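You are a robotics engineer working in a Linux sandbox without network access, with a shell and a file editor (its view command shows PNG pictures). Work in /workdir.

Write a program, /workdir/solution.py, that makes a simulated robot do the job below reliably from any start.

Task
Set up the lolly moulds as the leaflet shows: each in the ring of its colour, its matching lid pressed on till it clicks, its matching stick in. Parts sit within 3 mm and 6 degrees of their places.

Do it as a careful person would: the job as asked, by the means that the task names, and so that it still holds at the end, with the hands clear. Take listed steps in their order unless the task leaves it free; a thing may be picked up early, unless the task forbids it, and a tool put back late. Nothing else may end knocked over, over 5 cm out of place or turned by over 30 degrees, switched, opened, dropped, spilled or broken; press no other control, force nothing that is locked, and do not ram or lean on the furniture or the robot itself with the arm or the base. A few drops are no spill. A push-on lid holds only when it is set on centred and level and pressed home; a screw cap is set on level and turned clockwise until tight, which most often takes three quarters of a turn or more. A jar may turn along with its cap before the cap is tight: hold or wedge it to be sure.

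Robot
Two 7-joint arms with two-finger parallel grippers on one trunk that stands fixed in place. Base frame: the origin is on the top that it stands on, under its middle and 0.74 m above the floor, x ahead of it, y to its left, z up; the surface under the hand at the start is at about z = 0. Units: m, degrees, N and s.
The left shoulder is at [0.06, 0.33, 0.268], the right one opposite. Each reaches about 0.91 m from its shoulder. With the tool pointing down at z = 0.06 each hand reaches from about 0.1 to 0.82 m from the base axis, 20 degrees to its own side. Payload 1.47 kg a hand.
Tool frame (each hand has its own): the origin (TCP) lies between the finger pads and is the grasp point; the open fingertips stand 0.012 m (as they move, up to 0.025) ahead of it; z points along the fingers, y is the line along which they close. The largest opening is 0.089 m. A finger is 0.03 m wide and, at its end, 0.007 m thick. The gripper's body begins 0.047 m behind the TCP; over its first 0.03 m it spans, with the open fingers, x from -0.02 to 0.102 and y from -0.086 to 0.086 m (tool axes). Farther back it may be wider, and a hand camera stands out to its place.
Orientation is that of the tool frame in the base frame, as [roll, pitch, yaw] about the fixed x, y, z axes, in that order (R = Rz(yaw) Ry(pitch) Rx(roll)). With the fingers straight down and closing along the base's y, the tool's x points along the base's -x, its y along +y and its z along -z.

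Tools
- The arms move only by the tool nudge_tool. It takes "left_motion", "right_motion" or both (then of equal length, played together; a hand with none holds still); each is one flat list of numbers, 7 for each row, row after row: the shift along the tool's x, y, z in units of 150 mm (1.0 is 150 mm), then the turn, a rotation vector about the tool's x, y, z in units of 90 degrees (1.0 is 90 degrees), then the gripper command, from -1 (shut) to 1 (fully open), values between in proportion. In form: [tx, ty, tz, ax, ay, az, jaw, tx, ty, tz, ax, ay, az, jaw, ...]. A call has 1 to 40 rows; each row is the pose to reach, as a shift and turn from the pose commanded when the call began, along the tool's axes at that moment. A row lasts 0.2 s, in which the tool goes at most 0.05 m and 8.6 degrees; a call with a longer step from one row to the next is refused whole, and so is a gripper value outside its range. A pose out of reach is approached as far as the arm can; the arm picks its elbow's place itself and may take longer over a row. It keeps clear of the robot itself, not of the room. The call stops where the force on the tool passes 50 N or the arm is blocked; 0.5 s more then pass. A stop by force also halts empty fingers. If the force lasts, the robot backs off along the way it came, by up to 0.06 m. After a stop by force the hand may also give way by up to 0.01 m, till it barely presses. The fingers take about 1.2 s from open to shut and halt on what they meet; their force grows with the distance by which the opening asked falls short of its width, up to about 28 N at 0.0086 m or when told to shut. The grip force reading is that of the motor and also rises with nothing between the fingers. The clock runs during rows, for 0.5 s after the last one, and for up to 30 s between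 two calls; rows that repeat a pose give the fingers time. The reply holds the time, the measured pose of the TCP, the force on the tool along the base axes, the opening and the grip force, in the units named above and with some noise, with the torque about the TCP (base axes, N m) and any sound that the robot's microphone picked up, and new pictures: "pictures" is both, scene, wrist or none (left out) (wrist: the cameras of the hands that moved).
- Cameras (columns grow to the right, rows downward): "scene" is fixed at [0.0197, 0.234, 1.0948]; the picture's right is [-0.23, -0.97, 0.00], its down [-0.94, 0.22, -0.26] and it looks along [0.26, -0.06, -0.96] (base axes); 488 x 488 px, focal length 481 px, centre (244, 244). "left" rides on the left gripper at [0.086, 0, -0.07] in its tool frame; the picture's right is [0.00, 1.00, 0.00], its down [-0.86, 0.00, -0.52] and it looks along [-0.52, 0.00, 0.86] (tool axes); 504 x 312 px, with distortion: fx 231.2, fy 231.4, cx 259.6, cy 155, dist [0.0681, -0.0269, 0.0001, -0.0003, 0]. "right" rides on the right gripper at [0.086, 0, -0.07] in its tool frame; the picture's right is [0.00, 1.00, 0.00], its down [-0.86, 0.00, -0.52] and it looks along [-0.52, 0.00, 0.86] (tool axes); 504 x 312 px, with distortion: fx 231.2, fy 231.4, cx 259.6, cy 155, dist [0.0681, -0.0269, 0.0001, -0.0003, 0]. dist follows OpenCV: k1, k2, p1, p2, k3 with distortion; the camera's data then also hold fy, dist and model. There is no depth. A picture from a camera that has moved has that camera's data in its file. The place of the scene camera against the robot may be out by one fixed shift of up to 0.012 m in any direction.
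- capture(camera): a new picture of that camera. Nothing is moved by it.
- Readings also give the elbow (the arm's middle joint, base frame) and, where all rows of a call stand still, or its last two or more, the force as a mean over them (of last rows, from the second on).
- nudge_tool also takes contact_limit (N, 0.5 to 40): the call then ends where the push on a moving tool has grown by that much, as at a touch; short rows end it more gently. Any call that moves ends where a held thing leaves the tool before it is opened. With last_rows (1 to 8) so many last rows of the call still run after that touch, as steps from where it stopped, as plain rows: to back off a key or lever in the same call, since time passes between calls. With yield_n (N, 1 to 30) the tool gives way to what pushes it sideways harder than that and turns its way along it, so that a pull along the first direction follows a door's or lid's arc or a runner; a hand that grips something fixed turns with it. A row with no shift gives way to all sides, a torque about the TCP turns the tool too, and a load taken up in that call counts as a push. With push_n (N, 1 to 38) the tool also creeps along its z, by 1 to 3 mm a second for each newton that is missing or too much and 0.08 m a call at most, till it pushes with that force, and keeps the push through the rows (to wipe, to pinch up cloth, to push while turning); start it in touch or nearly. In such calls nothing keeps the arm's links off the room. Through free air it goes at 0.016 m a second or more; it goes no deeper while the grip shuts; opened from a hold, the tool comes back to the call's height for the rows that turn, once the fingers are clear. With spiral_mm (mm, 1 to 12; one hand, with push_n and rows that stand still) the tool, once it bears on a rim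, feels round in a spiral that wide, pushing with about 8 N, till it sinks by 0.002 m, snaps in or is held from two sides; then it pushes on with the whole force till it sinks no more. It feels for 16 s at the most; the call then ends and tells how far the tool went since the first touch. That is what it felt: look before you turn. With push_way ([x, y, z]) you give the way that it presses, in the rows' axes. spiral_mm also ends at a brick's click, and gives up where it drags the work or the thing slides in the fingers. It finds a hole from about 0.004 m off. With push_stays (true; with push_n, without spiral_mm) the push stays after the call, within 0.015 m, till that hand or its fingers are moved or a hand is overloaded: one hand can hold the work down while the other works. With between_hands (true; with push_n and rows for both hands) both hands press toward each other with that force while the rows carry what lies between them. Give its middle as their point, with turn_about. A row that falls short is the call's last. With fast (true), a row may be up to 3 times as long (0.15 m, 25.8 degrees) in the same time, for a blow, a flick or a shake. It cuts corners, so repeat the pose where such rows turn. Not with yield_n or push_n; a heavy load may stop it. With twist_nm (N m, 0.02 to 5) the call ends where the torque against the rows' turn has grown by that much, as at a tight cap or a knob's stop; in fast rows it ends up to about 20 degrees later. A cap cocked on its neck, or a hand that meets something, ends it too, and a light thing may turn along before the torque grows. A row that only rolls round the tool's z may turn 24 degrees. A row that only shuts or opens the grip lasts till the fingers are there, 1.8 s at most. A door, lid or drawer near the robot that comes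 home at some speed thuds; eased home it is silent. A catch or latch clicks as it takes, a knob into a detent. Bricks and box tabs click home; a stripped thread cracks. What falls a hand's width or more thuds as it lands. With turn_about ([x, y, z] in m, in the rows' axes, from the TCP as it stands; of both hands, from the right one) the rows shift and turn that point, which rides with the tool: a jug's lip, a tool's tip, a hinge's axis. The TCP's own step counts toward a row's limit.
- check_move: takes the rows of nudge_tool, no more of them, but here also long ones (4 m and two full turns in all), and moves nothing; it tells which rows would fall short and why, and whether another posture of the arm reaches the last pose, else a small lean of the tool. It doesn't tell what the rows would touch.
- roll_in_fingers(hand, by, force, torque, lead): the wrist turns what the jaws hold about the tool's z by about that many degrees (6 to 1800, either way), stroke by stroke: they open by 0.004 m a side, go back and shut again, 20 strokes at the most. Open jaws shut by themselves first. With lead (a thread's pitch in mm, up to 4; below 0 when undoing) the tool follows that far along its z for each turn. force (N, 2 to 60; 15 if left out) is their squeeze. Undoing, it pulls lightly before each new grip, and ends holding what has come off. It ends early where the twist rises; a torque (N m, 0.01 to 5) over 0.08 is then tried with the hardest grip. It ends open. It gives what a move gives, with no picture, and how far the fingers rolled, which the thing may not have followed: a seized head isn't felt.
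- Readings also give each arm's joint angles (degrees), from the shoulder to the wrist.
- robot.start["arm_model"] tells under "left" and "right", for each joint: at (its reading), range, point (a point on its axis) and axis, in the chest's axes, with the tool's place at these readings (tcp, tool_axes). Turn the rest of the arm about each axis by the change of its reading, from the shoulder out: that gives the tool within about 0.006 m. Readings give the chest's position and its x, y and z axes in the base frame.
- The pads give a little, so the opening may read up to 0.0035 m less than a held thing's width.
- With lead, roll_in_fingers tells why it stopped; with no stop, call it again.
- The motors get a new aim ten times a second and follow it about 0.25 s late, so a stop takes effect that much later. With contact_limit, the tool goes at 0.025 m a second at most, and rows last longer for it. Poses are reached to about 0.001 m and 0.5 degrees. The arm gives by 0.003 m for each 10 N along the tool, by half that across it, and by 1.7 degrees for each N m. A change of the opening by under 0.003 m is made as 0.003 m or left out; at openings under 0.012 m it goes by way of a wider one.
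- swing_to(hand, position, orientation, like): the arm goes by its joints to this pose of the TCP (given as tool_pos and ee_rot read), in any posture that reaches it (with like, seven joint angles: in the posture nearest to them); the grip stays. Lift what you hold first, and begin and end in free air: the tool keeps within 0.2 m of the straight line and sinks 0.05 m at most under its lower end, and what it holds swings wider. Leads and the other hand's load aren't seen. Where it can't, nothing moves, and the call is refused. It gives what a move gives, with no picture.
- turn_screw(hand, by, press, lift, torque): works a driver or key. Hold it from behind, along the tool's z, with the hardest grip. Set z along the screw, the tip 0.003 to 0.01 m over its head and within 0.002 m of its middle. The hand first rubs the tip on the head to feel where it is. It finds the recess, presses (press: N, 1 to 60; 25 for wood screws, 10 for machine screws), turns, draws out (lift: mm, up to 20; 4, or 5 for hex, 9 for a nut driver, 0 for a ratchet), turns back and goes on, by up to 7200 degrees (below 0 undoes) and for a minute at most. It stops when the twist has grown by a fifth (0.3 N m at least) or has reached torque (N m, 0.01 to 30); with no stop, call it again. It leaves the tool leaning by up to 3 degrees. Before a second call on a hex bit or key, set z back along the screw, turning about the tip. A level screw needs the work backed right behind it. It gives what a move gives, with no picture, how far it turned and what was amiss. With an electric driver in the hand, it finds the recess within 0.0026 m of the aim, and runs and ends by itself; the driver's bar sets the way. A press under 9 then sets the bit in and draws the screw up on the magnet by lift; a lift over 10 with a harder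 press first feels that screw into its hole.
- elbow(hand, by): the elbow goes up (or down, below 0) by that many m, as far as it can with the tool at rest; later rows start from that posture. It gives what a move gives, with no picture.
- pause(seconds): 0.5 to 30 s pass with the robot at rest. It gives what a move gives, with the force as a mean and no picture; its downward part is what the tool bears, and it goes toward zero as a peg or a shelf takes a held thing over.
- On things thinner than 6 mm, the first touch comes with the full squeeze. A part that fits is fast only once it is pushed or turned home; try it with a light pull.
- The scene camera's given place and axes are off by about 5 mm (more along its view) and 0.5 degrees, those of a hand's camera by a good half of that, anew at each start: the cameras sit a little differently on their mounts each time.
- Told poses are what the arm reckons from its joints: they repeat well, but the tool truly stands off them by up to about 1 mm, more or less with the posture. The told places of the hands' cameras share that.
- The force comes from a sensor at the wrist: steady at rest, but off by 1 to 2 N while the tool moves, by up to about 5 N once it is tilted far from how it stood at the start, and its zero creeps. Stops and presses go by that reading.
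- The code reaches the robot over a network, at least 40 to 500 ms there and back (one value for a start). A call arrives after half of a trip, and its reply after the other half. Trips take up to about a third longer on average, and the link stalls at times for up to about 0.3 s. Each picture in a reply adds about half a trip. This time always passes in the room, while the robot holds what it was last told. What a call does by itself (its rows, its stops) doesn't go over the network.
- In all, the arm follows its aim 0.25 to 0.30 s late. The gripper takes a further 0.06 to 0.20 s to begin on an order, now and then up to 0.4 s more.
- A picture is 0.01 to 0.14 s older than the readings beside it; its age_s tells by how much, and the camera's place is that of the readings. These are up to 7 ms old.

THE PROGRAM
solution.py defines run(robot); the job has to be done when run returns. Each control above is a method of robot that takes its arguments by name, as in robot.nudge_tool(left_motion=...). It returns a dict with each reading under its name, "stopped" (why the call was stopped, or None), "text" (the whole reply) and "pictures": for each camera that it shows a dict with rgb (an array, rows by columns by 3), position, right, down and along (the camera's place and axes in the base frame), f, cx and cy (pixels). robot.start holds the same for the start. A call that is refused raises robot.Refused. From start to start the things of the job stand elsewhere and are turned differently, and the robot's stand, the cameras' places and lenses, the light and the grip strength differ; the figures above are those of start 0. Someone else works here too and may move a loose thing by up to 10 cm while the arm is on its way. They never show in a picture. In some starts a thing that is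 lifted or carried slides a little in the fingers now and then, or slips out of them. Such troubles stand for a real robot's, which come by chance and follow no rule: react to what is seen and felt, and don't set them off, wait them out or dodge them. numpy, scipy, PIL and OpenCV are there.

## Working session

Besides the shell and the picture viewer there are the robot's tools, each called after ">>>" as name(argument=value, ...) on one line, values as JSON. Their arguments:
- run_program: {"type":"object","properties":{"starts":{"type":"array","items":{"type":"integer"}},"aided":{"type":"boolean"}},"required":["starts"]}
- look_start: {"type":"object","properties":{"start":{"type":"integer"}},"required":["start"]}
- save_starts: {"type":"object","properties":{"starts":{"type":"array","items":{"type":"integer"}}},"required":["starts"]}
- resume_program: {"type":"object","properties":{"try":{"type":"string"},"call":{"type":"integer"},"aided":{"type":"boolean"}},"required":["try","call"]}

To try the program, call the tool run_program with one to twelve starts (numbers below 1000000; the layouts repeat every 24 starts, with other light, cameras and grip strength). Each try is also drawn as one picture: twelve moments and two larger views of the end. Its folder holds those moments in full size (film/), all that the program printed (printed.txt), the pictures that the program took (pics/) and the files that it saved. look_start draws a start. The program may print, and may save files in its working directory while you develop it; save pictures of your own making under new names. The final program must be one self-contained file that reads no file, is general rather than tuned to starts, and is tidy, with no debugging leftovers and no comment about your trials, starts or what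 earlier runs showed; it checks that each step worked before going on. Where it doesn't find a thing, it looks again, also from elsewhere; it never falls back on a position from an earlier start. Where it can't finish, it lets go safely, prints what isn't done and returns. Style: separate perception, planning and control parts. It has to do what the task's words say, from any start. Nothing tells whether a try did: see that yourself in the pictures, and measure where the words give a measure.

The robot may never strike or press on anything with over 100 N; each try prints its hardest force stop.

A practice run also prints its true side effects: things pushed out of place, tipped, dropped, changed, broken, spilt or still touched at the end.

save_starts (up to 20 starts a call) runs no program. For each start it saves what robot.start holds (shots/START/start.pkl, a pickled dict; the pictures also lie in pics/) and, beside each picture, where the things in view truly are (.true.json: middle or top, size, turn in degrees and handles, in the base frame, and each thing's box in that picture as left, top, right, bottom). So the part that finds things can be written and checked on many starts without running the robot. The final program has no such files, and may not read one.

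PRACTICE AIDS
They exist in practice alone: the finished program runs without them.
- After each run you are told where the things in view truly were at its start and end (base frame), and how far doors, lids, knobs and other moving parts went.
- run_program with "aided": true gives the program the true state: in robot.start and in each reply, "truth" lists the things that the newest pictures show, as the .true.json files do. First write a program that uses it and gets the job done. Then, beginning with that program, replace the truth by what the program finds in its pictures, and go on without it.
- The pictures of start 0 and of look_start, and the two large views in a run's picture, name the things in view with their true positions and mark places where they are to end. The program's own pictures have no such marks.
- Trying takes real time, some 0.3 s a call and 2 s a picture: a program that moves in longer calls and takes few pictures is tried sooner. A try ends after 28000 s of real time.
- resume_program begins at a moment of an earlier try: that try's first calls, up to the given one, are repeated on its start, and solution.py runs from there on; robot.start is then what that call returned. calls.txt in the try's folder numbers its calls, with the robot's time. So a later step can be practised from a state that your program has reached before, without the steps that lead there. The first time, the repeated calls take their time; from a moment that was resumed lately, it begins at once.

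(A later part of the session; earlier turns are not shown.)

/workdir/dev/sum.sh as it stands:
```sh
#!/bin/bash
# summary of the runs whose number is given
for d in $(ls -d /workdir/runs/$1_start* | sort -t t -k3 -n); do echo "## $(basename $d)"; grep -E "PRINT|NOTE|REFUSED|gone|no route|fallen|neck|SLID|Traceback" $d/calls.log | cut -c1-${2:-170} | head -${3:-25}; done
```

>>> run_program(starts=[14,15,16,17,18,19,20,21,22,23,4,8], aided=true)

```text
start 14: the program ran to its end; ended at 582 s after 376 calls; force stops 0; side effects: none; picture: runs/016_start14/film.png
truly, at the start (base frame, m): lolly stand middle [0.269, 0.191, 0.021], turned -89.0 degrees; red lolly mould middle [0.313, 0.436, 0.038], turned -113.0 degrees; red lolly stick middle [0.395, -0.019, 0.064], turned -90.0 degrees; orange lolly mould middle [0.401, 0.384, 0.038], turned -63.0 degrees; orange lolly stick middle [0.395, 0.095, 0.064], turned -90.0 degrees; yellow lolly mould middle [0.413, 0.263, 0.038], turned 164.0 degrees; yellow lolly stick middle [0.395, -0.057, 0.064], turned -90.0 degrees; green lolly mould middle [0.182, 0.484, 0.038], turned -173.0 degrees; green lolly stick middle [0.395, -0.095, 0.064], turned -90.0 degrees; blue lolly mould middle [0.089, 0.518, 0.038], turned -137.0 degrees; blue lolly stick middle [0.395, 0.057, 0.064], turned -90.0 degrees; purple lolly mould middle [0.083, 0.181, 0.038], turned -41.0 degrees; purple lolly stick middle [0.395, 0.019, 0.064], turned -90.0 degrees; red mould lid middle [0.081, 0.075, 0.012], turned 21.0 degrees; orange mould lid middle [0.287, -0.093, 0.012], turned -51.0 degrees; yellow mould lid middle [0.406, 0.186, 0.012], turned 25.0 degrees
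truly, at the end (base frame, m): lolly stand middle [0.269, 0.191, 0.021], turned -89.0 degrees; red lolly mould middle [0.301, 0.259, 0.044], turned 172.0 degrees; red lolly stick middle [0.3, 0.259, 0.079], turned 1.0 degrees; orange lolly mould middle [0.303, 0.191, 0.044], turned -34.0 degrees; orange lolly stick middle [0.303, 0.19, 0.079], turned -120.0 degrees; yellow lolly mould middle [0.305, 0.123, 0.044], turned 43.0 degrees; yellow lolly stick middle [0.305, 0.122, 0.079], turned -90.0 degrees; green lolly mould middle [0.233, 0.257, 0.044], turned 97.0 degrees; green lolly stick middle [0.233, 0.257, 0.079], turned -31.0 degrees; blue lolly mould middle [0.234, 0.19, 0.044], turned 147.0 degrees; blue lolly stick middle [0.234, 0.19, 0.079], turned -60.0 degrees; purple lolly mould middle [0.237, 0.122, 0.044], turned -26.0 degrees; purple lolly stick middle [0.237, 0.121, 0.079], turned -90.0 degrees; red mould lid middle [0.301, 0.259, 0.083], turned 69.0 degrees; orange mould lid middle [0.303, 0.191, 0.083], turned -51.0 degrees; yellow mould lid middle [0.305, 0.123, 0.083], turned 56.0 degrees
2 lines; last: All six moulds are set up.

start 15: the program ran to its end; ended at 535 s after 357 calls; force stops 0; side effects: none; picture: runs/016_start15/film.png
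truly, at the start (base frame, m): lolly stand middle [0.395, 0.029, 0.021], turned -3.0 degrees; red lolly mould middle [0.347, 0.188, 0.038], turned 91.0 degrees; red lolly stick middle [0.395, -0.219, 0.064], turned -90.0 degrees; orange lolly stick middle [0.395, -0.105, 0.064], turned -90.0 degrees; yellow lolly mould middle [0.397, 0.38, 0.038], turned 59.0 degrees; yellow lolly stick middle [0.395, -0.257, 0.064], turned -90.0 degrees; green lolly mould middle [0.237, -0.065, 0.038], turned 88.0 degrees; green lolly stick middle [0.395, -0.295, 0.064], turned -90.0 degrees; blue lolly stick middle [0.395, -0.143, 0.064], turned -90.0 degrees; purple lolly mould middle [0.422, 0.151, 0.038], turned 110.0 degrees; purple lolly stick middle [0.395, -0.181, 0.064], turned -90.0 degrees; orange mould lid middle [0.354, -0.377, 0.012], turned 121.0 degrees; yellow mould lid middle [0.255, -0.178, 0.012], turned 36.0 degrees; green mould lid middle [0.234, -0.351, 0.012], turned -60.0 degrees; blue mould lid middle [0.544, -0.241, 0.012], turned -17.0 degrees; lolly leaflet middle [0.644, 0.117, 0.133], turned -91.0 degrees
truly, at the end (base frame, m): lolly stand middle [0.395, 0.029, 0.021], turned -3.0 degrees; red lolly mould middle [0.33, 0.067, 0.044], turned 90.0 degrees; red lolly stick middle [0.329, 0.067, 0.079], turned -16.0 degrees; orange lolly mould middle [0.397, 0.063, 0.044], turned 31.0 degrees; orange lolly stick middle [0.397, 0.063, 0.079], turned -58.0 degrees; yellow lolly mould middle [0.465, 0.059, 0.044], turned 102.0 degrees; yellow lolly stick middle [0.466, 0.059, 0.079], turned -60.0 degrees; green lolly mould middle [0.325, 0.0, 0.044], turned 103.0 degrees; green lolly stick middle [0.325, 0.001, 0.079], turned 75.0 degrees; blue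 lolly mould middle [0.393, -0.005, 0.044], turned 89.0 degrees; blue lolly stick middle [0.394, -0.004, 0.079], turned 0.0 degrees; purple lolly mould middle [0.461, -0.008, 0.044], turned 109.0 degrees; purple lolly stick middle [0.462, -0.008, 0.079], turned -120.0 degrees; red mould lid middle [0.33, 0.067, 0.083], turned 161.0 degrees; orange mould lid middle [0.397, 0.063, 0.083], turned -151.0 degrees; yellow mould lid middle [0.465, 0.059, 0.083], turned 78.0 degrees
2 lines; last: All six moulds are set up.

start 16: the program ran to its end; ended at 644 s after 445 calls; force stops 0; side effects: none; picture: runs/016_start16/film.png
truly, at the start (base frame, m): lolly stand middle [0.265, -0.233, 0.021], turned -90.0 degrees; red lolly mould middle [0.347, 0.196, 0.038], turned -11.0 degrees; red lolly stick middle [0.399, -0.385, 0.064], turned -85.0 degrees; orange lolly mould middle [0.117, 0.013, 0.038], turned -161.0 degrees; orange lolly stick middle [0.389, -0.271, 0.064], turned -85.0 degrees; yellow lolly mould middle [0.383, 0.053, 0.038], turned 174.0 degrees; yellow lolly stick middle [0.403, -0.422, 0.064], turned -85.0 degrees; green lolly mould middle [0.221, -0.052, 0.038], turned -43.0 degrees; green lolly stick middle [0.406, -0.46, 0.064], turned -85.0 degrees; blue lolly mould middle [0.31, 0.014, 0.038], turned -1.0 degrees; blue lolly stick middle [0.392, -0.309, 0.064], turned -85.0 degrees; purple lolly mould middle [0.368, -0.065, 0.038], turned -39.0 degrees; purple lolly stick middle [0.396, -0.347, 0.064], turned -85.0 degrees; orange mould lid middle [0.42, -0.636, 0.012], turned -22.0 degrees; yellow mould lid middle [0.28, -0.458, 0.012], turned -92.0 degrees; green mould lid middle [0.087, -0.231, 0.012], turned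 -26.0 degrees
truly, at the end (base frame, m): lolly stand middle [0.265, -0.233, 0.021], turned -90.0 degrees; red lolly mould middle [0.299, -0.164, 0.044], turned -71.0 degrees; red lolly stick middle [0.299, -0.164, 0.079], turned -55.0 degrees; orange lolly mould middle [0.299, -0.233, 0.044], turned -118.0 degrees; orange lolly stick middle [0.3, -0.233, 0.079], turned -84.0 degrees; yellow lolly mould middle [0.3, -0.301, 0.044], turned 172.0 degrees; yellow lolly stick middle [0.301, -0.301, 0.079], turned -84.0 degrees; green lolly mould middle [0.231, -0.166, 0.044], turned -44.0 degrees; green lolly stick middle [0.406, -0.46, 0.064], turned -85.0 degrees; blue lolly mould middle [0.232, -0.234, 0.044], turned -30.0 degrees; blue lolly stick middle [0.232, -0.234, 0.079], turned -55.0 degrees; purple lolly mould middle [0.232, -0.302, 0.044], turned -53.0 degrees; purple lolly stick middle [0.232, -0.303, 0.079], turned -84.0 degrees; red mould lid middle [0.299, -0.164, 0.083], turned 76.0 degrees; orange mould lid middle [0.299, -0.233, 0.083], turned 70.0 degrees; yellow mould lid middle [0.3, -0.301, 0.083], turned -65.0 degrees
131 lines; last: Not done: green lid, green stick

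start 17: the program ran to its end; ended at 804 s after 417 calls; force stops 0; side effects: none; picture: runs/016_start17/film.png
truly, at the start (base frame, m): lolly stand middle [0.159, 0.124, 0.021], turned 78.0 degrees; red lolly mould middle [0.208, 0.393, 0.038], turned 179.0 degrees; red lolly stick middle [0.381, -0.119, 0.064], turned -86.0 degrees; orange lolly mould middle [0.431, 0.367, 0.038], turned -95.0 degrees; orange lolly stick middle [0.373, -0.006, 0.064], turned -86.0 degrees; yellow lolly mould middle [0.384, 0.269, 0.038], turned -5.0 degrees; yellow lolly stick middle [0.384, -0.157, 0.064], turned -86.0 degrees; green lolly mould middle [0.276, 0.424, 0.038], turned 177.0 degrees; green lolly stick middle [0.386, -0.195, 0.064], turned -86.0 degrees; blue lolly mould middle [0.178, 0.327, 0.038], turned 125.0 degrees; blue lolly stick middle [0.376, -0.044, 0.064], turned -86.0 degrees; purple lolly mould middle [0.473, 0.257, 0.038], turned -60.0 degrees; purple lolly stick middle [0.378, -0.081, 0.064], turned -86.0 degrees; red mould lid middle [0.211, -0.377, 0.012], turned 139.0 degrees; orange mould lid middle [0.555, -0.098, 0.012], turned 58.0 degrees; yellow mould lid middle [0.306, 0.257, 0.012], turned -114.0 degrees
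truly, at the end (base frame, m): lolly stand middle [0.159, 0.124, 0.021], turned 78.0 degrees; red lolly mould middle [0.11, 0.065, 0.044], turned -166.0 degrees; red lolly stick middle [0.11, 0.064, 0.079], turned -101.0 degrees; orange lolly mould middle [0.125, 0.131, 0.044], turned -97.0 degrees; orange lolly stick middle [0.125, 0.131, 0.079], turned -131.0 degrees; yellow lolly mould middle [0.14, 0.197, 0.044], turned -50.0 degrees; yellow lolly stick middle [0.141, 0.197, 0.079], turned -146.0 degrees; green lolly mould middle [0.177, 0.05, 0.044], turned 150.0 degrees; green lolly stick middle [0.177, 0.05, 0.079], turned -26.0 degrees; blue lolly mould middle [0.178, 0.327, 0.038], turned 125.0 degrees; blue lolly stick middle [0.376, -0.043, 0.064], turned -86.0 degrees; purple lolly mould middle [0.206, 0.182, 0.044], turned 46.0 degrees; purple lolly stick middle [0.378, -0.081, 0.064], turned -86.0 degrees; red mould lid middle [0.11, 0.065, 0.083], turned 170.0 degrees; orange mould lid middle [0.125, 0.131, 0.083], turned 100.0 degrees; yellow mould lid middle [0.14, 0.197, 0.083], turned -39.0 degrees
38 lines; last: Not done: blue mould, blue lid, purple lid, blue stick, purple stick

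start 18: the program ran to its end; ended at 601 s after 354 calls; force stops 0; side effects: none; picture: runs/016_start18/film.png
truly, at the start (base frame, m): lolly stand middle [0.265, 0.159, 0.021], turned -84.0 degrees; red lolly mould middle [0.399, 0.328, 0.038], turned -139.0 degrees; red lolly stick middle [0.461, -0.045, 0.064], turned -86.0 degrees; orange lolly mould middle [0.353, 0.585, 0.038], turned -152.0 degrees; orange lolly stick middle [0.453, 0.069, 0.064], turned -86.0 degrees; yellow lolly mould middle [0.407, 0.442, 0.038], turned -174.0 degrees; yellow lolly stick middle [0.464, -0.083, 0.064], turned -86.0 degrees; green lolly mould middle [0.484, 0.172, 0.038], turned 143.0 degrees; green lolly stick middle [0.467, -0.12, 0.064], turned -86.0 degrees; blue lolly mould middle [0.325, 0.35, 0.038], turned -142.0 degrees; blue lolly stick middle [0.455, 0.031, 0.064], turned -86.0 degrees; purple lolly mould middle [0.199, 0.436, 0.038], turned 45.0 degrees; purple lolly stick middle [0.458, -0.007, 0.064], turned -86.0 degrees; red mould lid middle [0.114, -0.162, 0.012], turned 45.0 degrees; orange mould lid middle [0.282, -0.012, 0.012], turned 156.0 degrees; yellow mould lid middle [0.233, -0.238, 0.012], turned 175.0 degrees
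truly, at the end (base frame, m): lolly stand middle [0.265, 0.159, 0.021], turned -84.0 degrees; red lolly mould middle [0.292, 0.231, 0.044], turned -153.0 degrees; red lolly stick middle [0.292, 0.231, 0.079], turned -26.0 degrees; orange lolly mould middle [0.299, 0.162, 0.044], turned 163.0 degrees; orange lolly stick middle [0.299, 0.162, 0.079], turned -71.0 degrees; yellow lolly mould middle [0.305, 0.094, 0.044], turned 170.0 degrees; yellow lolly stick middle [0.304, 0.094, 0.079], turned -146.0 degrees; green lolly mould middle [0.224, 0.223, 0.044], turned 155.0 degrees; green lolly stick middle [0.223, 0.223, 0.079], turned -82.0 degrees; blue lolly mould middle [0.232, 0.155, 0.044], turned 133.0 degrees; blue lolly stick middle [0.232, 0.155, 0.079], turned 27.0 degrees; purple lolly mould middle [0.238, 0.088, 0.044], turned -16.0 degrees; purple lolly stick middle [0.238, 0.088, 0.079], turned -26.0 degrees; red mould lid middle [0.292, 0.231, 0.083], turned 116.0 degrees; orange mould lid middle [0.299, 0.162, 0.083], turned -160.0 degrees; yellow mould lid middle [0.305, 0.094, 0.083], turned -141.0 degrees
1 lines; last: All six moulds are set up.

start 19: the program ran to its end; ended at 655 s after 441 calls; force stops 0; side effects: none; picture: runs/016_start19/film.png
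truly, at the start (base frame, m): lolly stand middle [0.272, -0.01, 0.021], turned -91.0 degrees; red lolly mould middle [0.125, 0.032, 0.038], turned 9.0 degrees; red lolly stick middle [0.397, -0.236, 0.064], turned -91.0 degrees; orange lolly mould middle [0.341, 0.34, 0.038], turned 5.0 degrees; orange lolly stick middle [0.398, -0.122, 0.064], turned -91.0 degrees; yellow lolly mould middle [0.102, 0.15, 0.038], turned 24.0 degrees; yellow lolly stick middle [0.396, -0.274, 0.064], turned -91.0 degrees; green lolly mould middle [0.412, 0.013, 0.038], turned -172.0 degrees; green lolly stick middle [0.396, -0.312, 0.064], turned -91.0 degrees; blue lolly mould middle [0.3, 0.206, 0.038], turned -35.0 degrees; blue lolly stick middle [0.398, -0.16, 0.064], turned -91.0 degrees; purple lolly mould middle [0.201, 0.215, 0.038], turned -51.0 degrees; purple lolly stick middle [0.397, -0.198, 0.064], turned -91.0 degrees; red mould lid middle [0.109, -0.224, 0.012], turned 103.0 degrees; orange mould lid middle [0.307, -0.348, 0.012], turned 103.0 degrees; yellow mould lid middle [0.132, -0.437, 0.012], turned 154.0 degrees
truly, at the end (base frame, m): lolly stand middle [0.272, -0.01, 0.021], turned -91.0 degrees; red lolly mould middle [0.308, 0.057, 0.044], turned -6.0 degrees; red lolly stick middle [0.396, -0.236, 0.064], turned -90.0 degrees; orange lolly mould middle [0.306, -0.011, 0.044], turned -131.0 degrees; orange lolly stick middle [0.306, -0.01, 0.079], turned -57.0 degrees; yellow lolly mould middle [0.305, -0.079, 0.044], turned 100.0 degrees; yellow lolly stick middle [0.306, -0.078, 0.079], turned -109.0 degrees; green lolly mould middle [0.24, 0.059, 0.044], turned -171.0 degrees; green lolly stick middle [0.24, 0.06, 0.079], turned 59.0 degrees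; blue lolly mould middle [0.238, -0.01, 0.044], turned -107.0 degrees; blue lolly stick middle [0.238, -0.01, 0.079], turned -76.0 degrees; purple lolly mould middle [0.236, -0.077, 0.044], turned -173.0 degrees; purple lolly stick middle [0.237, -0.076, 0.079], turned -91.0 degrees; red mould lid middle [0.109, -0.224, 0.012], turned 103.0 degrees; orange mould lid middle [0.306, -0.011, 0.083], turned 115.0 degrees; yellow mould lid middle [0.305, -0.079, 0.083], turned -101.0 degrees
130 lines; last: Not done: red lid, red stick

start 20: the program ran to its end; ended at 565 s after 460 calls; force stops 0; side effects: none; picture: runs/016_start20/film.png
truly, at the start (base frame, m): lolly stand middle [0.384, 0.156, 0.021], turned 177.0 degrees; red lolly mould middle [0.076, 0.186, 0.038], turned -48.0 degrees; red lolly stick middle [0.386, -0.11, 0.064], turned -91.0 degrees; orange lolly mould middle [0.426, 0.327, 0.038], turned -175.0 degrees; orange lolly stick middle [0.389, 0.004, 0.064], turned -91.0 degrees; yellow lolly mould middle [0.449, 0.402, 0.038], turned -103.0 degrees; yellow lolly stick middle [0.385, -0.148, 0.064], turned -91.0 degrees; green lolly mould middle [0.164, 0.365, 0.038], turned -120.0 degrees; green lolly stick middle [0.384, -0.186, 0.064], turned -91.0 degrees; blue lolly mould middle [0.237, 0.398, 0.038], turned 160.0 degrees; blue lolly stick middle [0.388, -0.034, 0.064], turned -91.0 degrees; purple lolly mould middle [0.334, 0.348, 0.038], turned 141.0 degrees; purple lolly stick middle [0.387, -0.072, 0.064], turned -91.0 degrees; red mould lid middle [0.185, -0.009, 0.012], turned -172.0 degrees; orange mould lid middle [0.254, -0.293, 0.012], turned 77.0 degrees; yellow mould lid middle [0.401, -0.323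, 0.012], turned -33.0 degrees
truly, at the end (base frame, m): lolly stand middle [0.384, 0.156, 0.021], turned 177.0 degrees; red lolly mould middle [0.45, 0.118, 0.044], turned 14.0 degrees; red lolly stick middle [0.45, 0.118, 0.079], turned -16.0 degrees; orange lolly mould middle [0.383, 0.122, 0.044], turned 78.0 degrees; orange lolly stick middle [0.383, 0.122, 0.079], turned -92.0 degrees; yellow lolly mould middle [0.314, 0.126, 0.044], turned -136.0 degrees; yellow lolly stick middle [0.314, 0.126, 0.079], turned -91.0 degrees; green lolly mould middle [0.164, 0.365, 0.038], turned -120.0 degrees; green lolly stick middle [0.384, -0.186, 0.064], turned -91.0 degrees; blue lolly mould middle [0.387, 0.19, 0.044], turned 159.0 degrees; blue lolly stick middle [0.387, 0.189, 0.079], turned -91.0 degrees; purple lolly mould middle [0.318, 0.193, 0.044], turned -144.0 degrees; purple lolly stick middle [0.318, 0.192, 0.079], turned -91.0 degrees; red mould lid middle [0.45, 0.118, 0.083], turned 158.0 degrees; orange mould lid middle [0.383, 0.122, 0.083], turned 121.0 degrees; yellow mould lid middle [0.314, 0.126, 0.083], turned 24.0 degrees
129 lines; last: Not done: green mould, green lid, green stick

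start 21: the program ran to its end; ended at 1243 s after 759 calls; force stops 0; side effects: none; picture: runs/016_start21/film.png
truly, at the start (base frame, m): lolly stand middle [0.202, 0.092, 0.021], turned 17.0 degrees; red lolly mould middle [0.3, 0.396, 0.038], turned 44.0 degrees; red lolly stick middle [0.396, -0.135, 0.064], turned -92.0 degrees; orange lolly mould middle [0.121, 0.516, 0.038], turned -102.0 degrees; orange lolly stick middle [0.4, -0.021, 0.064], turned -92.0 degrees; yellow lolly mould middle [0.366, 0.248, 0.038], turned 173.0 degrees; yellow lolly stick middle [0.395, -0.173, 0.064], turned -92.0 degrees; green lolly mould middle [0.22, 0.285, 0.038], turned -178.0 degrees; green lolly stick middle [0.394, -0.211, 0.064], turned -92.0 degrees; blue lolly mould middle [0.276, -0.065, 0.038], turned -33.0 degrees; blue lolly stick middle [0.399, -0.059, 0.064], turned -92.0 degrees; purple lolly mould middle [0.376, 0.352, 0.038], turned 140.0 degrees; purple lolly stick middle [0.398, -0.097, 0.064], turned -92.0 degrees; red mould lid middle [0.538, 0.032, 0.012], turned 125.0 degrees; orange mould lid middle [0.244, -0.341, 0.012], turned -75.0 degrees; yellow mould lid middle [0.451, -0.287, 0.012], turned 63.0 degrees
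truly, at the end (base frame, m): lolly stand middle [0.202, 0.092, 0.021], turned 17.0 degrees; red lolly mould middle [0.126, 0.105, 0.044], turned -78.0 degrees; red lolly stick middle [0.127, 0.105, 0.079], turned 14.0 degrees; orange lolly mould middle [0.192, 0.124, 0.044], turned -146.0 degrees; orange lolly stick middle [0.193, 0.124, 0.079], turned -84.0 degrees; yellow lolly mould middle [0.257, 0.144, 0.044], turned 159.0 degrees; yellow lolly stick middle [0.258, 0.144, 0.079], turned -92.0 degrees; green lolly mould middle [0.147, 0.04, 0.044], turned -134.0 degrees; green lolly stick middle [0.148, 0.04, 0.079], turned -17.0 degrees; blue lolly mould middle [0.212, 0.06, 0.044], turned -18.0 degrees; blue lolly stick middle [0.213, 0.06, 0.079], turned -63.0 degrees; purple lolly mould middle [0.276, 0.079, 0.044], turned 6.0 degrees; purple lolly stick middle [0.277, 0.079, 0.079], turned -90.0 degrees; red mould lid middle [0.126, 0.105, 0.083], turned 88.0 degrees; orange mould lid middle [0.192, 0.124, 0.083], turned 15.0 degrees; yellow mould lid middle [0.257, 0.144, 0.083], turned 170.0 degrees
67 lines; last: All six moulds are set up.

start 22: the program ran to its end; ended at 546 s after 399 calls; force stops 0; side effects: none; picture: runs/016_start22/film.png
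truly, at the start (base frame, m): lolly stand middle [0.26, 0.14, 0.021], turned -90.0 degrees; red lolly mould middle [0.367, 0.295, 0.038], turned 138.0 degrees; red lolly stick middle [0.381, -0.047, 0.064], turned -90.0 degrees; orange lolly mould middle [0.203, 0.505, 0.038], turned 41.0 degrees; orange lolly stick middle [0.38, 0.067, 0.064], turned -90.0 degrees; yellow lolly mould middle [0.207, 0.43, 0.038], turned 79.0 degrees; yellow lolly stick middle [0.381, -0.085, 0.064], turned -90.0 degrees; green lolly mould middle [0.124, 0.226, 0.038], turned -93.0 degrees; green lolly stick middle [0.381, -0.123, 0.064], turned -90.0 degrees; blue lolly mould middle [0.382, 0.182, 0.038], turned -96.0 degrees; blue lolly stick middle [0.38, 0.029, 0.064], turned -90.0 degrees; purple lolly mould middle [0.275, 0.341, 0.038], turned 92.0 degrees; purple lolly stick middle [0.38, -0.009, 0.064], turned -90.0 degrees; red mould lid middle [0.057, -0.098, 0.012], turned -166.0 degrees; orange mould lid middle [0.293, -0.327, 0.012], turned -128.0 degrees; yellow mould lid middle [0.25, -0.077, 0.012], turned 82.0 degrees
truly, at the end (base frame, m): lolly stand middle [0.26, 0.14, 0.021], turned -90.0 degrees; red lolly mould middle [0.294, 0.208, 0.044], turned 156.0 degrees; red lolly stick middle [0.294, 0.208, 0.079], turned -75.0 degrees; orange lolly mould middle [0.294, 0.139, 0.044], turned 0.0 degrees; orange lolly stick middle [0.295, 0.139, 0.079], turned -104.0 degrees; yellow lolly mould middle [0.295, 0.071, 0.044], turned 5.0 degrees; yellow lolly stick middle [0.295, 0.071, 0.079], turned -90.0 degrees; green lolly mould middle [0.124, 0.226, 0.038], turned -93.0 degrees; green lolly stick middle [0.381, -0.123, 0.064], turned -90.0 degrees; blue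 lolly mould middle [0.226, 0.139, 0.044], turned -103.0 degrees; blue lolly stick middle [0.225, 0.139, 0.079], turned -59.0 degrees; purple lolly mould middle [0.226, 0.072, 0.044], turned 91.0 degrees; purple lolly stick middle [0.226, 0.073, 0.079], turned -89.0 degrees; red mould lid middle [0.294, 0.208, 0.083], turned -56.0 degrees; orange mould lid middle [0.294, 0.139, 0.083], turned -80.0 degrees; yellow mould lid middle [0.295, 0.071, 0.083], turned 158.0 degrees
20 lines; last: Not done: green mould, green lid, green stick

start 23: the program ran to its end; ended at 643 s after 405 calls; force stops 0; side effects: none; picture: runs/016_start23/film.png
truly, at the start (base frame, m): lolly stand middle [0.31, -0.129, 0.021], turned 178.0 degrees; red lolly mould middle [0.271, 0.09, 0.038], turned 15.0 degrees; red lolly stick middle [0.32, -0.381, 0.064], turned -91.0 degrees; orange lolly mould middle [0.029, 0.14, 0.038], turned -121.0 degrees; orange lolly stick middle [0.323, -0.267, 0.064], turned -91.0 degrees; yellow lolly mould middle [0.344, 0.021, 0.038], turned 87.0 degrees; yellow lolly stick middle [0.32, -0.419, 0.064], turned -91.0 degrees; green lolly mould middle [0.093, -0.08, 0.038], turned 79.0 degrees; green lolly stick middle [0.319, -0.457, 0.064], turned -91.0 degrees; blue lolly mould middle [0.124, 0.034, 0.038], turned -102.0 degrees; blue lolly stick middle [0.322, -0.305, 0.064], turned -91.0 degrees; purple lolly mould middle [0.282, 0.278, 0.038], turned 151.0 degrees; purple lolly stick middle [0.321, -0.343, 0.064], turned -91.0 degrees; red mould lid middle [0.081, -0.44, 0.012], turned -59.0 degrees; orange mould lid middle [0.187, -0.434, 0.012], turned -117.0 degrees; yellow mould lid middle [0.405, -0.344,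 0.012], turned 79.0 degrees
truly, at the end (base frame, m): lolly stand middle [0.31, -0.129, 0.021], turned 178.0 degrees; red lolly mould middle [0.271, 0.09, 0.038], turned 15.0 degrees; red lolly stick middle [0.32, -0.381, 0.064], turned -91.0 degrees; orange lolly mould middle [0.31, -0.164, 0.044], turned -76.0 degrees; orange lolly stick middle [0.31, -0.165, 0.079], turned -122.0 degrees; yellow lolly mould middle [0.241, -0.161, 0.044], turned 88.0 degrees; yellow lolly stick middle [0.241, -0.161, 0.079], turned -1.0 degrees; green lolly mould middle [0.378, -0.098, 0.044], turned 168.0 degrees; green lolly stick middle [0.319, -0.457, 0.064], turned -91.0 degrees; blue lolly mould middle [0.311, -0.096, 0.044], turned -88.0 degrees; blue lolly stick middle [0.312, -0.095, 0.079], turned -16.0 degrees; purple lolly mould middle [0.243, -0.094, 0.044], turned 107.0 degrees; purple lolly stick middle [0.244, -0.093, 0.079], turned -16.0 degrees; red mould lid middle [0.081, -0.44, 0.012], turned -59.0 degrees; orange mould lid middle [0.31, -0.164, 0.083], turned -25.0 degrees; yellow mould lid middle [0.241, -0.161, 0.083], turned 65.0 degrees
78 lines; last: Not done: red mould, red lid, green lid, red stick, green stick

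start 4: the program ran to its end; ended at 578 s after 350 calls; force stops 0; side effects: none; picture: runs/016_start4/film.png
truly, at the start (base frame, m): lolly stand middle [0.188, -0.104, 0.021], turned -61.0 degrees; red lolly mould middle [0.266, 0.133, 0.038], turned 152.0 degrees; red lolly stick middle [0.47, -0.265, 0.064], turned -93.0 degrees; orange lolly mould middle [0.48, 0.188, 0.038], turned -125.0 degrees; orange lolly stick middle [0.477, -0.151, 0.064], turned -93.0 degrees; yellow lolly mould middle [0.484, 0.065, 0.038], turned 67.0 degrees; yellow lolly stick middle [0.468, -0.303, 0.064], turned -93.0 degrees; green lolly mould middle [0.152, 0.12, 0.038], turned -86.0 degrees; green lolly stick middle [0.466, -0.341, 0.064], turned -93.0 degrees; blue lolly mould middle [0.195, 0.229, 0.038], turned 170.0 degrees; blue lolly stick middle [0.475, -0.189, 0.064], turned -93.0 degrees; purple lolly mould middle [0.401, 0.256, 0.038], turned -92.0 degrees; purple lolly stick middle [0.473, -0.227, 0.064], turned -93.0 degrees; orange mould lid middle [0.249, -0.509, 0.012], turned 22.0 degrees; yellow mould lid middle [0.309, -0.399, 0.012], turned -105.0 degrees; green mould lid middle [0.014, -0.204, 0.012], turned 112.0 degrees
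truly, at the end (base frame, m): lolly stand middle [0.188, -0.104, 0.021], turned -61.0 degrees; red lolly mould middle [0.185, -0.029, 0.044], turned 2.0 degrees; red lolly stick middle [0.185, -0.029, 0.079], turned -3.0 degrees; orange lolly mould middle [0.527, 0.233, 0.019], turned -61.0 degrees; orange lolly stick middle [0.477, -0.151, 0.064], turned -93.0 degrees; yellow lolly mould middle [0.251, -0.147, 0.044], turned 67.0 degrees; yellow lolly stick middle [0.251, -0.146, 0.079], turned -33.0 degrees; green lolly mould middle [0.125, -0.06, 0.044], turned -103.0 degrees; green lolly stick middle [0.124, -0.06, 0.079], turned 27.0 degrees; blue lolly mould middle [0.159, -0.121, 0.044], turned -145.0 degrees; blue lolly stick middle [0.158, -0.121, 0.079], turned -78.0 degrees; purple lolly mould middle [0.191, -0.181, 0.044], turned -122.0 degrees; purple lolly stick middle [0.192, -0.18, 0.079], turned -63.0 degrees; red mould lid middle [0.185, -0.029, 0.083], turned 34.0 degrees; orange mould lid middle [0.249, -0.509, 0.012], turned 22.0 degrees; yellow mould lid middle [0.251, -0.147, 0.083], turned -45.0 degrees
6 lines; last: Not done: orange mould, orange lid, orange stick

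start 8: the program ran to its end; ended at 544 s after 351 calls; force stops 0; side effects: none; picture: runs/016_start8/film.png
truly, at the start (base frame, m): lolly stand middle [0.182, -0.03, 0.021], turned -167.0 degrees; red lolly mould middle [0.229, 0.187, 0.038], turned 116.0 degrees; red lolly stick middle [0.384, -0.312, 0.064], turned -86.0 degrees; orange lolly mould middle [0.11, 0.193, 0.038], turned -45.0 degrees; orange lolly stick middle [0.377, -0.198, 0.064], turned -86.0 degrees; yellow lolly mould middle [0.309, 0.23, 0.038], turned 82.0 degrees; yellow lolly stick middle [0.387, -0.35, 0.064], turned -86.0 degrees; green lolly mould middle [0.395, 0.071, 0.038], turned 132.0 degrees; green lolly stick middle [0.389, -0.388, 0.064], turned -86.0 degrees; blue lolly mould middle [0.351, 0.148, 0.038], turned 88.0 degrees; blue lolly stick middle [0.379, -0.236, 0.064], turned -86.0 degrees; purple lolly mould middle [0.486, -0.073, 0.038], turned -67.0 degrees; purple lolly stick middle [0.382, -0.274, 0.064], turned -86.0 degrees; red mould lid middle [0.517, -0.163, 0.012], turned -16.0 degrees; orange mould lid middle [0.259, -0.265, 0.012], turned 28.0 degrees; yellow mould lid middle [0.391, -0.015, 0.012], turned -98.0 degrees
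truly, at the end (base frame, m): lolly stand middle [0.182, -0.03, 0.021], turned -167.0 degrees; red lolly mould middle [0.257, -0.048, 0.044], turned 57.0 degrees; red lolly stick middle [0.257, -0.048, 0.079], turned -11.0 degrees; orange lolly mould middle [0.191, -0.063, 0.044], turned -44.0 degrees; orange lolly stick middle [0.191, -0.063, 0.079], turned -41.0 degrees; yellow lolly mould middle [0.124, -0.079, 0.044], turned 98.0 degrees; yellow lolly stick middle [0.125, -0.079, 0.079], turned 49.0 degrees; green lolly mould middle [0.24, 0.019, 0.044], turned 132.0 degrees; green lolly stick middle [0.241, 0.018, 0.079], turned -71.0 degrees; blue lolly mould middle [0.175, 0.003, 0.044], turned 151.0 degrees; blue lolly stick middle [0.176, 0.003, 0.079], turned -12.0 degrees; purple lolly mould middle [0.109, -0.011, 0.044], turned 143.0 degrees; purple lolly stick middle [0.108, -0.011, 0.079], turned -175.0 degrees; red mould lid middle [0.257, -0.048, 0.083], turned -29.0 degrees; orange mould lid middle [0.191, -0.063, 0.083], turned 105.0 degrees; yellow mould lid middle [0.124, -0.079, 0.083], turned -112.0 degrees
1 lines; last: All six moulds are set up.
```

```bash
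cd /workdir && dev/sum.sh 016 200 7
```

```text
## 016_start4
  NOTE call 66 116.1 stopped (right hand): the held thing left the tool {'heard': 'thud'}
  PRINT red mould: stopped (right hand): the held thing left the tool; the commanded pose is now the measured one
      fallen ('mould', 'red') [164.5  95.8  18. ] [-0.72  0.69  0.08] 85
  NOTE call 114 195.8 stopped in row 5 (left hand): the held thing left the tool {}
  PRINT orange mould: stopped in row 5 (left hand): the held thing left the tool; the commanded pose is now the measured one
      fallen ('mould', 'orange') [526.5 233.4  18.3] [0.71 0.7  0.07] 86
  PRINT orange mould: out of reach for now
## 016_start8
  PRINT All six moulds are set up.
## 016_start14
      gone ('lid', 'red') [80. 74.  0.] 0.06
  PRINT red lid: something has been moved
  PRINT All six moulds are set up.
## 016_start15
      gone ('mould', 'purple') [422. 151.   0.] 0.0
  PRINT purple mould: something has been moved
      load ('mould', 'blue') [-2.6  0.4 -2.1] [2.4 0.  0.1] 1.0 108 SLID
  PRINT All six moulds are set up.
## 016_start16
125 REFUSED swing_to it found no way there; nothing moved
  PRINT swing failed left [ 74.  40.   1.  62.  -0.  79. 120.] [ 72.   8.   8. 118.  25.  43. 108.] [ 74.  40.   1.  62.  -0.  79. 120.]
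126 REFUSED swing_to it found no way there; nothing moved
  PRINT swing failed left [ 74.  40.   1.  62.  -0.  79. 120.] [ 57.   9.  23. 119.  22.  43. 110.] [ 74.  40.   1.  62.  -0.  79. 120.]
127 REFUSED swing_to it found no way there; nothing moved
  PRINT swing failed left [ 74.  40.   1.  62.  -0.  79. 120.] [ 18.  18.  65. 119.   3.  40. 123.] [ 74.  40.   1.  62.  -0.  79. 120.]
129 REFUSED swing_to it found no way there; nothing moved
## 016_start17
  NOTE call 86 171.4  {'left hand out of reach, approached as far as the arm can': "row 1 (row 1: the arm would meet the robot's body; short by 0.03 m and 0.0 degrees)"}
  NOTE call 87 172.5  {'left hand out of reach, approached as far as the arm can': "row 1 (row 1: the arm would meet the robot's body; short by 0.028 m and 0.0 degrees)"}
  PRINT blue mould: a move fell short
  NOTE call 91 177.9  {'left hand out of reach, approached as far as the arm can': "row 1 (row 1: the arm would meet the robot's body; short by 0.02 m and 0.0 degrees)"}
  NOTE call 92 178.9  {'left hand out of reach, approached as far as the arm can': "row 1 (row 1: the arm would meet the robot's body; short by 0.027 m and 0.0 degrees)"}
  PRINT blue mould: a move fell short
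  NOTE call 96 184.2  {'left hand out of reach, approached as far as the arm can': "row 1 (row 1: the arm would meet the robot's body; short by 0.021 m and 0.0 degrees)"}
## 016_start18
  PRINT All six moulds are set up.
## 016_start19
  PRINT swing failed left [ 17.  10.  -7.  47.   1. 123.  -1.] [150. -93. -37. 157. -41. 111.  15.] [144. -89. -36. 158. -39. 107.  11.]
160 REFUSED swing_to it found no way there; nothing moved
  PRINT swing failed right [ 86. -41. -11. 158. 125. -32. -97.] [  97.  -42.  -17.  158.  168.  -63. -120.] [ 86. -41. -11. 158. 125. -32. -97.]
161 REFUSED swing_to it found no way there; nothing moved
  PRINT swing failed right [ 86. -41. -11. 158. 125. -32. -97.] [ 116.  -48.  -25.  160.  160.  -67. -103.] [ 86. -41. -11. 158. 125. -32. -97.]
162 REFUSED swing_to it found no way there; nothing moved
  PRINT swing failed right [ 86. -41. -11. 158. 125. -32. -97.] [123. -51. -28. 160. 157. -69. -97.] [ 86. -41. -11. 158. 125. -32. -97.]
## 016_start20
  NOTE call 78 124.8 stopped (left hand): the held thing left the tool {}
  PRINT purple mould: stopped (left hand): the held thing left the tool; the commanded pose is now the measured one
      fallen ('mould', 'purple') [335.6 355.9  20.3] [-0.01  1.    0.02] 89
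105 REFUSED swing_to it found no way there; nothing moved
  PRINT swing failed left [  3. -39.  -1. 149. 130. -32. -86.] [  12.  -46.  -14.  154.  170.  -72. -129.] [  3. -39.  -1. 149. 130. -32. -86.]
106 REFUSED swing_to it found no way there; nothing moved
  PRINT swing failed left [  3. -39.  -1. 149. 130. -32. -86.] [  18.  -47.  -16.  154.  168.  -72. -110.] [  3. -39.  -1. 149. 130. -32. -86.]
## 016_start21
89 REFUSED swing_to it found no way there; nothing moved
  PRINT swing failed left [  5.  -0.  67. 127. 165. -65. -48.] [-23.  13. 107. 121. 166. -64. -60.] [  5.  -0.  67. 127. 165. -65. -48.]
90 REFUSED swing_to it found no way there; nothing moved
  PRINT swing failed left [  5.  -0.  67. 127. 165. -65. -48.] [-18.  19. 105. 121. 160. -65. -53.] [  5.  -0.  67. 127. 165. -65. -48.]
91 REFUSED swing_to it found no way there; nothing moved
  PRINT swing failed left [  5.  -0.  67. 127. 165. -65. -48.] [-14.  24. 106. 122. 155. -67. -47.] [  5.  -0.  67. 127. 165. -65. -48.]
92 REFUSED swing_to it found no way there; nothing moved
## 016_start22
  NOTE call 36 62.5 stopped in row 5 (right hand): the held thing left the tool {'heard': 'thud'}
  PRINT blue mould: stopped in row 5 (right hand): the held thing left the tool; the commanded pose is now the measured one
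  NOTE call 67 109.3  {'left hand out of reach, approached as far as the arm can': "row 1 (row 1: the arm would meet the robot's body; short by 0.016 m and 0.0 degrees)"}
  NOTE call 68 110.1  {'left hand out of reach, approached as far as the arm can': "row 1 (row 1: the arm would meet the robot's body; short by 0.027 m and 0.0 degrees)"}
  PRINT green mould: a move fell short
  NOTE call 72 113.8  {'left hand out of reach, approached as far as the arm can': "row 1 (row 1: the arm would meet the robot's body; short by 0.016 m and 0.0 degrees)"}
  NOTE call 73 114.6  {'left hand out of reach, approached as far as the arm can': "row 1 (row 1: the arm would meet the robot's body; short by 0.027 m and 0.0 degrees)"}
## 016_start23
      gone ('stick', 'green') [487. 135.  14.] 0.0
      gone ('mould', 'purple') [282. 278.  -0.] 0.11
  PRINT purple mould: something has been moved
      fallen ('stick', 'green') [525.9  13.5  25.1] [-0.45  0.75  0.49] 61
      gone ('mould', 'green') [ 93. -80.   0.] 0.46
      gone ('stick', 'red') [ 347. -354.   14.] 0.0
      gone ('stick', 'green') [548. -23.   1.] 0.55
```

```bash
cd /workdir && cat dev/t_swings.py; for s in 16 19 20 21 23; do echo "## $s"; grep -h "swing failed" runs/016_start$s/calls.log | sed 's/  PRINT swing failed //; s/\.//g; s/  */ /g' | awk -F'] ' '{k=$1"] "$2"]"; if($1!~substr($3,2,12)) k=k" -> "$3; c[k]++; if(c[k]==1) o[++n]=k} END{for(i=1;i<=n && i<=14;i++) print c[o[i]], o[i]}'; done; grep -h REFUSED runs/016*/calls.log | cut -d' ' -f3- | sort | uniq -c
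```

```text
from replay import *
import glob,os
rows=[]
for d in sorted(glob.glob('/workdir/runs/01[23]_start*')):
    log=load(os.path.basename(d)); start=log[0][2]
    arms={h:Arm(h,start['arm_model'][h],start['chest position']) for h in HANDS}
    rd=dict(start); seen=set()
    for n,(name,k,r) in enumerate(log):
        if name=='swing_to':
            h=k['hand']; a=np.radians(rd[h+'_joint angles']); b=np.radians(k['like'])
            key=(tuple(np.round(a,1)),tuple(np.round(b,1)))
            if key not in seen:
                seen.add(key)
                q=a+np.linspace(0,1,31)[:,None]*(b-a); P,A=arms[h].tools(q)
                tilt=np.degrees(np.arccos(np.clip(A[:,:,2]@A[0,:,2],-1,1))).max()
                astray=np.linalg.norm(P-np.linspace(P[0],P[-1],31),axis=1).max(); sink=P[[0,-1],2].min()-P[:,2].min()
                ok=not isinstance(r,str)
                off=np.abs(np.array(r[h+'_joint angles'])-k['like']).max() if ok else -1
                rows.append((os.path.basename(d)[4:],n,h,rd[h+'_finger_force']>10,ok,tilt,astray,sink,off,np.degrees(a).round(),np.degrees(b).round(),(r['time']-rd['time']) if ok else 0))
        if not isinstance(r,str): rd={**rd,**{x:y for x,y in r.items() if y is not None}}
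L=[r for r in rows if r[3]]
print('loaded ok tilts',np.sort([round(r[5]) for r in L if r[4]])[-25:])
print('loaded refused tilts',np.sort([round(r[5]) for r in L if not r[4]]))
for r in L:
    if r[4] and r[5]>9: print(r[:3],'tilt %.0f astray %.2f sink %.3f off %.0f'%r[5:9],r[9],r[10],'dt %.1f'%r[11])
U=[r for r in rows if not r[3]]
print('unloaded',len(U),'ok tilts',np.sort([round(r[5]) for r in U if r[4]])[-10:])
for r in U:
    if not r[4] or r[8]>25: print(r[:3],r[4],'tilt %.0f astray %.2f sink %.3f off %.0f'%r[5:9],r[9],r[10])
print('----')
import collections
for nm,f in (('|j5|',lambda a,b:max(abs(a[4]),abs(b[4]))),('min j6',lambda a,b:min(a[5],b[5])),('|j3|',lambda a,b:max(abs(a[2]),abs(b[2]))),('stride',lambda a,b:np.abs(a-b)[:6].max())):
    t=collections.defaultdict(lambda:[0,0])
    for r in rows:
        if abs(r[10][1])<6: continue
        if nm=='stride' and max(abs(r[9][4]),abs(r[10][4]))<60: continue
        t[int(f(r[9],r[10])//15*15)][int(not r[4] or r[8]>15)]+=1
    print(nm,dict(sorted(t.items())))
## 16
1 left [ 74 40 1 62 -0 79 120] [ 72 8 8 118 25 43 108]
1 left [ 74 40 1 62 -0 79 120] [ 57 9 23 119 22 43 110]
1 left [ 74 40 1 62 -0 79 120] [ 18 18 65 119 3 40 123]
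1 left [ 47 17 27 99 12 55 121] [ 43 6 39 124 17 35 129]
1 left [ 47 17 27 99 12 55 121] [ 70 5 12 124 22 35 126]
1 left [ 47 17 27 99 12 55 121] [ 93 5 -11 124 25 36 124]
5 left [ 46 17 27 99 13 55 120] [ 43 10 38 119 18 42 113]
5 left [ 46 17 27 99 13 55 120] [ 64 9 16 118 23 43 109]
5 left [ 46 17 27 99 13 55 120] [ 18 18 65 119 3 40 123]
5 left [ 46 17 27 99 13 55 120] [ 50 6 32 124 18 35 128]
5 left [ 46 17 27 99 13 55 120] [ 8 29 77 119 -16 41 136]
5 left [ 46 17 27 99 13 55 120] [ 84 5 -2 124 24 36 125]
1 right [ 2 -47 -21 159 142 -42 -99] [ -5 -41 -20 157 165 -63 -118]
1 right [ 2 -47 -21 159 142 -42 -99] [ 13 -47 -29 158 157 -67 -103]
## 19
1 left [ 17 10 -7 47 1 123 -1] [150 -93 -37 157 -41 111 15] -> [144 -89 -36 158 -39 107 11]
1 right [ 86 -41 -11 158 125 -32 -97] [ 97 -42 -17 158 168 -63 -120]
1 right [ 86 -41 -11 158 125 -32 -97] [ 116 -48 -25 160 160 -67 -103]
1 right [ 86 -41 -11 158 125 -32 -97] [123 -51 -28 160 157 -69 -97]
1 right [ 86 -41 -11 158 125 -32 -97] [ 96 -42 -16 158 168 -63 -135]
1 right [ 86 -41 -11 158 125 -32 -97] [ 108 -45 -22 159 163 -65 -125]
1 right [ 88 -41 -12 159 147 -48 -111] [ 88 -41 -12 158 171 -62 -127]
5 right [ 88 -41 -12 158 147 -48 -111] [ 97 -42 -17 158 168 -63 -120]
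5 right [ 88 -41 -12 158 147 -48 -111] [ 116 -48 -25 160 160 -67 -103]
5 right [ 88 -41 -12 158 147 -48 -111] [ 98 -42 -17 158 167 -63 -104]
5 right [ 88 -41 -12 158 147 -48 -111] [ 103 -44 -19 159 165 -64 -100]
5 right [ 88 -41 -12 158 147 -48 -111] [107 -45 -21 159 164 -65 -97]
5 right [ 88 -41 -12 158 147 -48 -111] [ 94 -42 -15 158 169 -63 -107]
1 right [ -0 -35 -13 153 123 -34 -72] [ -16 -42 -21 157 165 -63 -115]
## 20
1 left [ 3 -39 -1 149 130 -32 -86] [ 12 -46 -14 154 170 -72 -129]
1 left [ 3 -39 -1 149 130 -32 -86] [ 18 -47 -16 154 168 -72 -110]
1 left [ 3 -39 -1 149 130 -32 -86] [ 26 -49 -19 155 165 -74 -103]
1 left [ 3 -39 -1 149 130 -32 -86] [ 37 -53 -23 155 161 -76 -108]
1 left [ 26 -48 -14 153 143 -56 -121] [ 44 -56 -25 156 159 -78 -161]
1 left [ 26 -48 -14 153 143 -56 -121] [ 48 -57 -26 156 158 -79 -98]
5 left [ 26 -48 -14 153 143 -56 -122] [ 16 -47 -16 154 168 -72 -126]
5 left [ 26 -48 -14 153 143 -56 -122] [ 13 -46 -14 154 169 -72 -113]
5 left [ 26 -48 -14 153 143 -56 -122] [ 26 -49 -19 155 165 -74 -103]
5 left [ 26 -48 -14 153 143 -56 -122] [ 44 -56 -25 156 159 -78 -161]
5 left [ 26 -48 -14 153 143 -56 -122] [ 48 -57 -26 156 158 -79 -158]
5 left [ 26 -48 -14 153 143 -56 -122] [ 48 -57 -26 156 158 -79 -98]
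12 left [ 20 -45 -10 154 143 -56 -116] [ 16 -47 -16 154 168 -72 -126]
1 left [ 20 -45 -10 154 143 -56 -116] [ 18 -47 -16 154 168 -72 -110]
## 21
1 left [ 5 -0 67 127 165 -65 -48] [-23 13 107 121 166 -64 -60]
1 left [ 5 -0 67 127 165 -65 -48] [-18 19 105 121 160 -65 -53]
1 left [ 5 -0 67 127 165 -65 -48] [-14 24 106 122 155 -67 -47]
1 left [ 5 -0 67 127 165 -65 -48] [ -22 15 106 121 164 -64 -103]
1 left [ 5 -0 67 127 165 -65 -48] [-17 20 106 122 158 -66 -96]
1 left [ 5 -0 67 127 165 -65 -48] [ -7 37 108 124 143 -73 -33]
1 left [ 5 -0 67 127 165 -65 -47] [-26 11 108 121 168 -63 -77]
1 left [ 5 -0 67 127 165 -65 -47] [-18 19 105 121 160 -65 -53]
1 left [ 5 -0 67 127 165 -65 -47] [-16 20 105 121 158 -66 -36]
1 left [ 5 -0 67 127 165 -65 -47] [ -22 15 106 121 164 -64 -103]
1 left [ 5 -0 67 127 165 -65 -47] [-11 30 106 123 149 -70 -25]
2 right [ 96 -34 16 167 -43 75 130] [ 61 -28 -10 148 -17 76 -31]
2 right [ 96 -34 16 167 -43 75 130] [ 37 -35 14 155 -12 66 -66]
2 right [ 96 -34 16 167 -43 75 130] [ 25 -38 26 155 -4 65 -73]
## 23
1 right [102 -34 -10 139 135 -30 -95] [ 125 -45 -15 160 168 -64 -121]
1 right [102 -34 -10 139 135 -30 -95] [ 141 -49 -22 161 162 -67 -107]
1 right [128 -44 -18 151 146 -50 -94] [154 -54 -27 162 157 -70 -95]
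5 right [128 -44 -18 150 146 -50 -95] [ 125 -45 -15 160 168 -64 -121]
5 right [128 -44 -18 150 146 -50 -95] [ 141 -49 -22 161 162 -67 -107]
5 right [128 -44 -18 150 146 -50 -95] [154 -54 -27 162 157 -70 -95]
1 right [107 -43 -12 159 124 -33 -99] [ 125 -45 -15 160 168 -64 -121]
1 right [107 -43 -12 159 124 -33 -99] [ 141 -49 -22 161 162 -67 -107]
1 right [129 -48 -18 160 141 -51 -97] [154 -54 -27 162 157 -70 -95]
11 right [129 -48 -19 160 141 -51 -97] [ 125 -45 -15 160 168 -64 -121]
11 right [129 -48 -19 160 141 -51 -97] [ 141 -49 -22 161 162 -67 -107]
11 right [129 -48 -19 160 141 -51 -97] [154 -54 -27 162 157 -70 -95]
    436 swing_to it found no way there; nothing moved
```

```bash
cd /workdir && grep -B12 -A6 -m1 "would meet" runs/016_start17/calls.log | cut -c1-230; grep -h -B9 "NOTE.*would meet" runs/016*/calls.log | grep "stroke" | sort | uniq -c
```

```text
80 160.8 cpu0.0 nudge left {'left_motion': 5} [0.1395, 0.1977, 0.226] 0.0573 [0.3, 0.2, -0.1]   
      glide err [0.2 0.4 0.2] [-0.2  0.2 -0.2]
81 None cpu0.0 captu left {'camera': 'left'} None None None   
      placed ('mould', 'yellow') [ 0.7 -0.6  0. ] 1.0 27
      == ('mould', 'blue') [178. 325.   0.] Plan(cost=np.float64(6.482072732954401), hand='left', grasp=Grasp(tip=0.056, width=0.042, tilt=0.0, aside=0.0, depth=0.0, seats=True), wrist=1)
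      special ('mould', 'blue') [0.178 0.325 0.   ] left 1 0 True
82 165.2 cpu0.8 swing left {} [0.1767, 0.2602, 0.3262] 0.0573 [0.0, 0.7, -0.4]   
83 168.2 cpu0.0 swing left {} [0.1778, 0.3255, 0.2247] 0.0573 [0.1, 0.1, -0.1]   
      stroke left 4.02 [  36.  -45.  -16.  153.  168.  -71. -121.]
84 169.9 cpu0.0 nudge left {'left_motion': 1} [0.1778, 0.3252, 0.2244] 0.06 [0.0, 0.2, 0.0]   
85 None cpu0.0 captu left {'camera': 'left'} None None None   
      sight ('mould', 'blue') [0.3 1.5 0. ] 1.0 74 [177.9 326.6   0. ]
86 171.4 cpu0.0 nudge left {'left_motion': 4} [0.1777, 0.3251, 0.2202] 0.06 [0.1, 0.6, -0.4]  {'left hand out of reach, approached as far as the arm can': "row 1 (row 1: the arm would meet the robot's body; short by 0.03 m and 0.0
  NOTE call 86 171.4  {'left hand out of reach, approached as far as the arm can': "row 1 (row 1: the arm would meet the robot's body; short by 0.03 m and 0.0 degrees)"}
      glide err [ -0.2  -1.5 111.2] [ 0.   0.1 -0. ]
87 172.5 cpu0.0 nudge left {'left_motion': 4} [0.1779, 0.325, 0.2203] 0.06 [0.2, 0.4, -0.2]  {'left hand out of reach, approached as far as the arm can': "row 1 (row 1: the arm would meet the robot's body; short by 0.028 m and 0.0
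  NOTE call 87 172.5  {'left hand out of reach, approached as far as the arm can': "row 1 (row 1: the arm would meet the robot's body; short by 0.028 m and 0.0 degrees)"}
      glide err [ -0.   -1.6 111.3] [-0.   0.1  0. ]
  PRINT blue mould: a move fell short
      2       stroke left 2.99 [  98.  -45.  -19.  153.  166.  -71. -121.]
      1       stroke left 3.0 [  93.  -44.  -17.  153.  168.  -71. -125.]
      2       stroke left 3.0 [  98.  -45.  -19.  153.  166.  -71. -121.]
      1       stroke left 3.01 [  93.  -44.  -17.  153.  168.  -71. -125.]
      4       stroke left 3.01 [  98.  -45.  -19.  153.  166.  -71. -121.]
      1       stroke left 3.02 [  93.  -44.  -17.  153.  168.  -71. -125.]
      1       stroke left 3.02 [  98.  -45.  -19.  153.  166.  -71. -121.]
      1       stroke left 3.03 [  93.  -44.  -17.  153.  168.  -71. -125.]
      1       stroke left 3.03 [  97.  -45.  -19.  153.  166.  -71. -121.]
      1       stroke left 3.04 [  93.  -44.  -17.  153.  168.  -71. -125.]
      1       stroke left 3.04 [  97.  -45.  -19.  153.  166.  -71. -121.]
      2       stroke left 3.37 [  37.  -45.  -16.  153.  168.  -71. -121.]
      3       stroke left 3.38 [  37.  -45.  -16.  153.  168.  -71. -121.]
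      1       stroke left 3.39 [  37.  -45.  -16.  153.  168.  -71. -121.]
      1       stroke left 3.4 [  37.  -45.  -16.  153.  168.  -71. -121.]
      4       stroke left 3.41 [  37.  -45.  -16.  153.  168.  -71. -121.]
      2       stroke left 3.66 [  37.  -45.  -16.  153.  168.  -71. -121.]
      1       stroke left 3.67 [  37.  -45.  -16.  153.  168.  -71. -121.]
      1       stroke left 3.68 [  37.  -45.  -16.  153.  168.  -71. -121.]
      1       stroke left 3.69 [  37.  -45.  -16.  153.  168.  -71. -121.]
      1       stroke left 3.82 [  98.  -45.  -19.  153.  166.  -71. -121.]
      1       stroke left 4.02 [  36.  -45.  -16.  153.  168.  -71. -121.]
      1       stroke left 4.02 [  93.  -44.  -17.  153.  168.  -71. -125.]
      1       stroke left 4.27 [  37.  -45.  -16.  153.  168.  -71. -121.]
```

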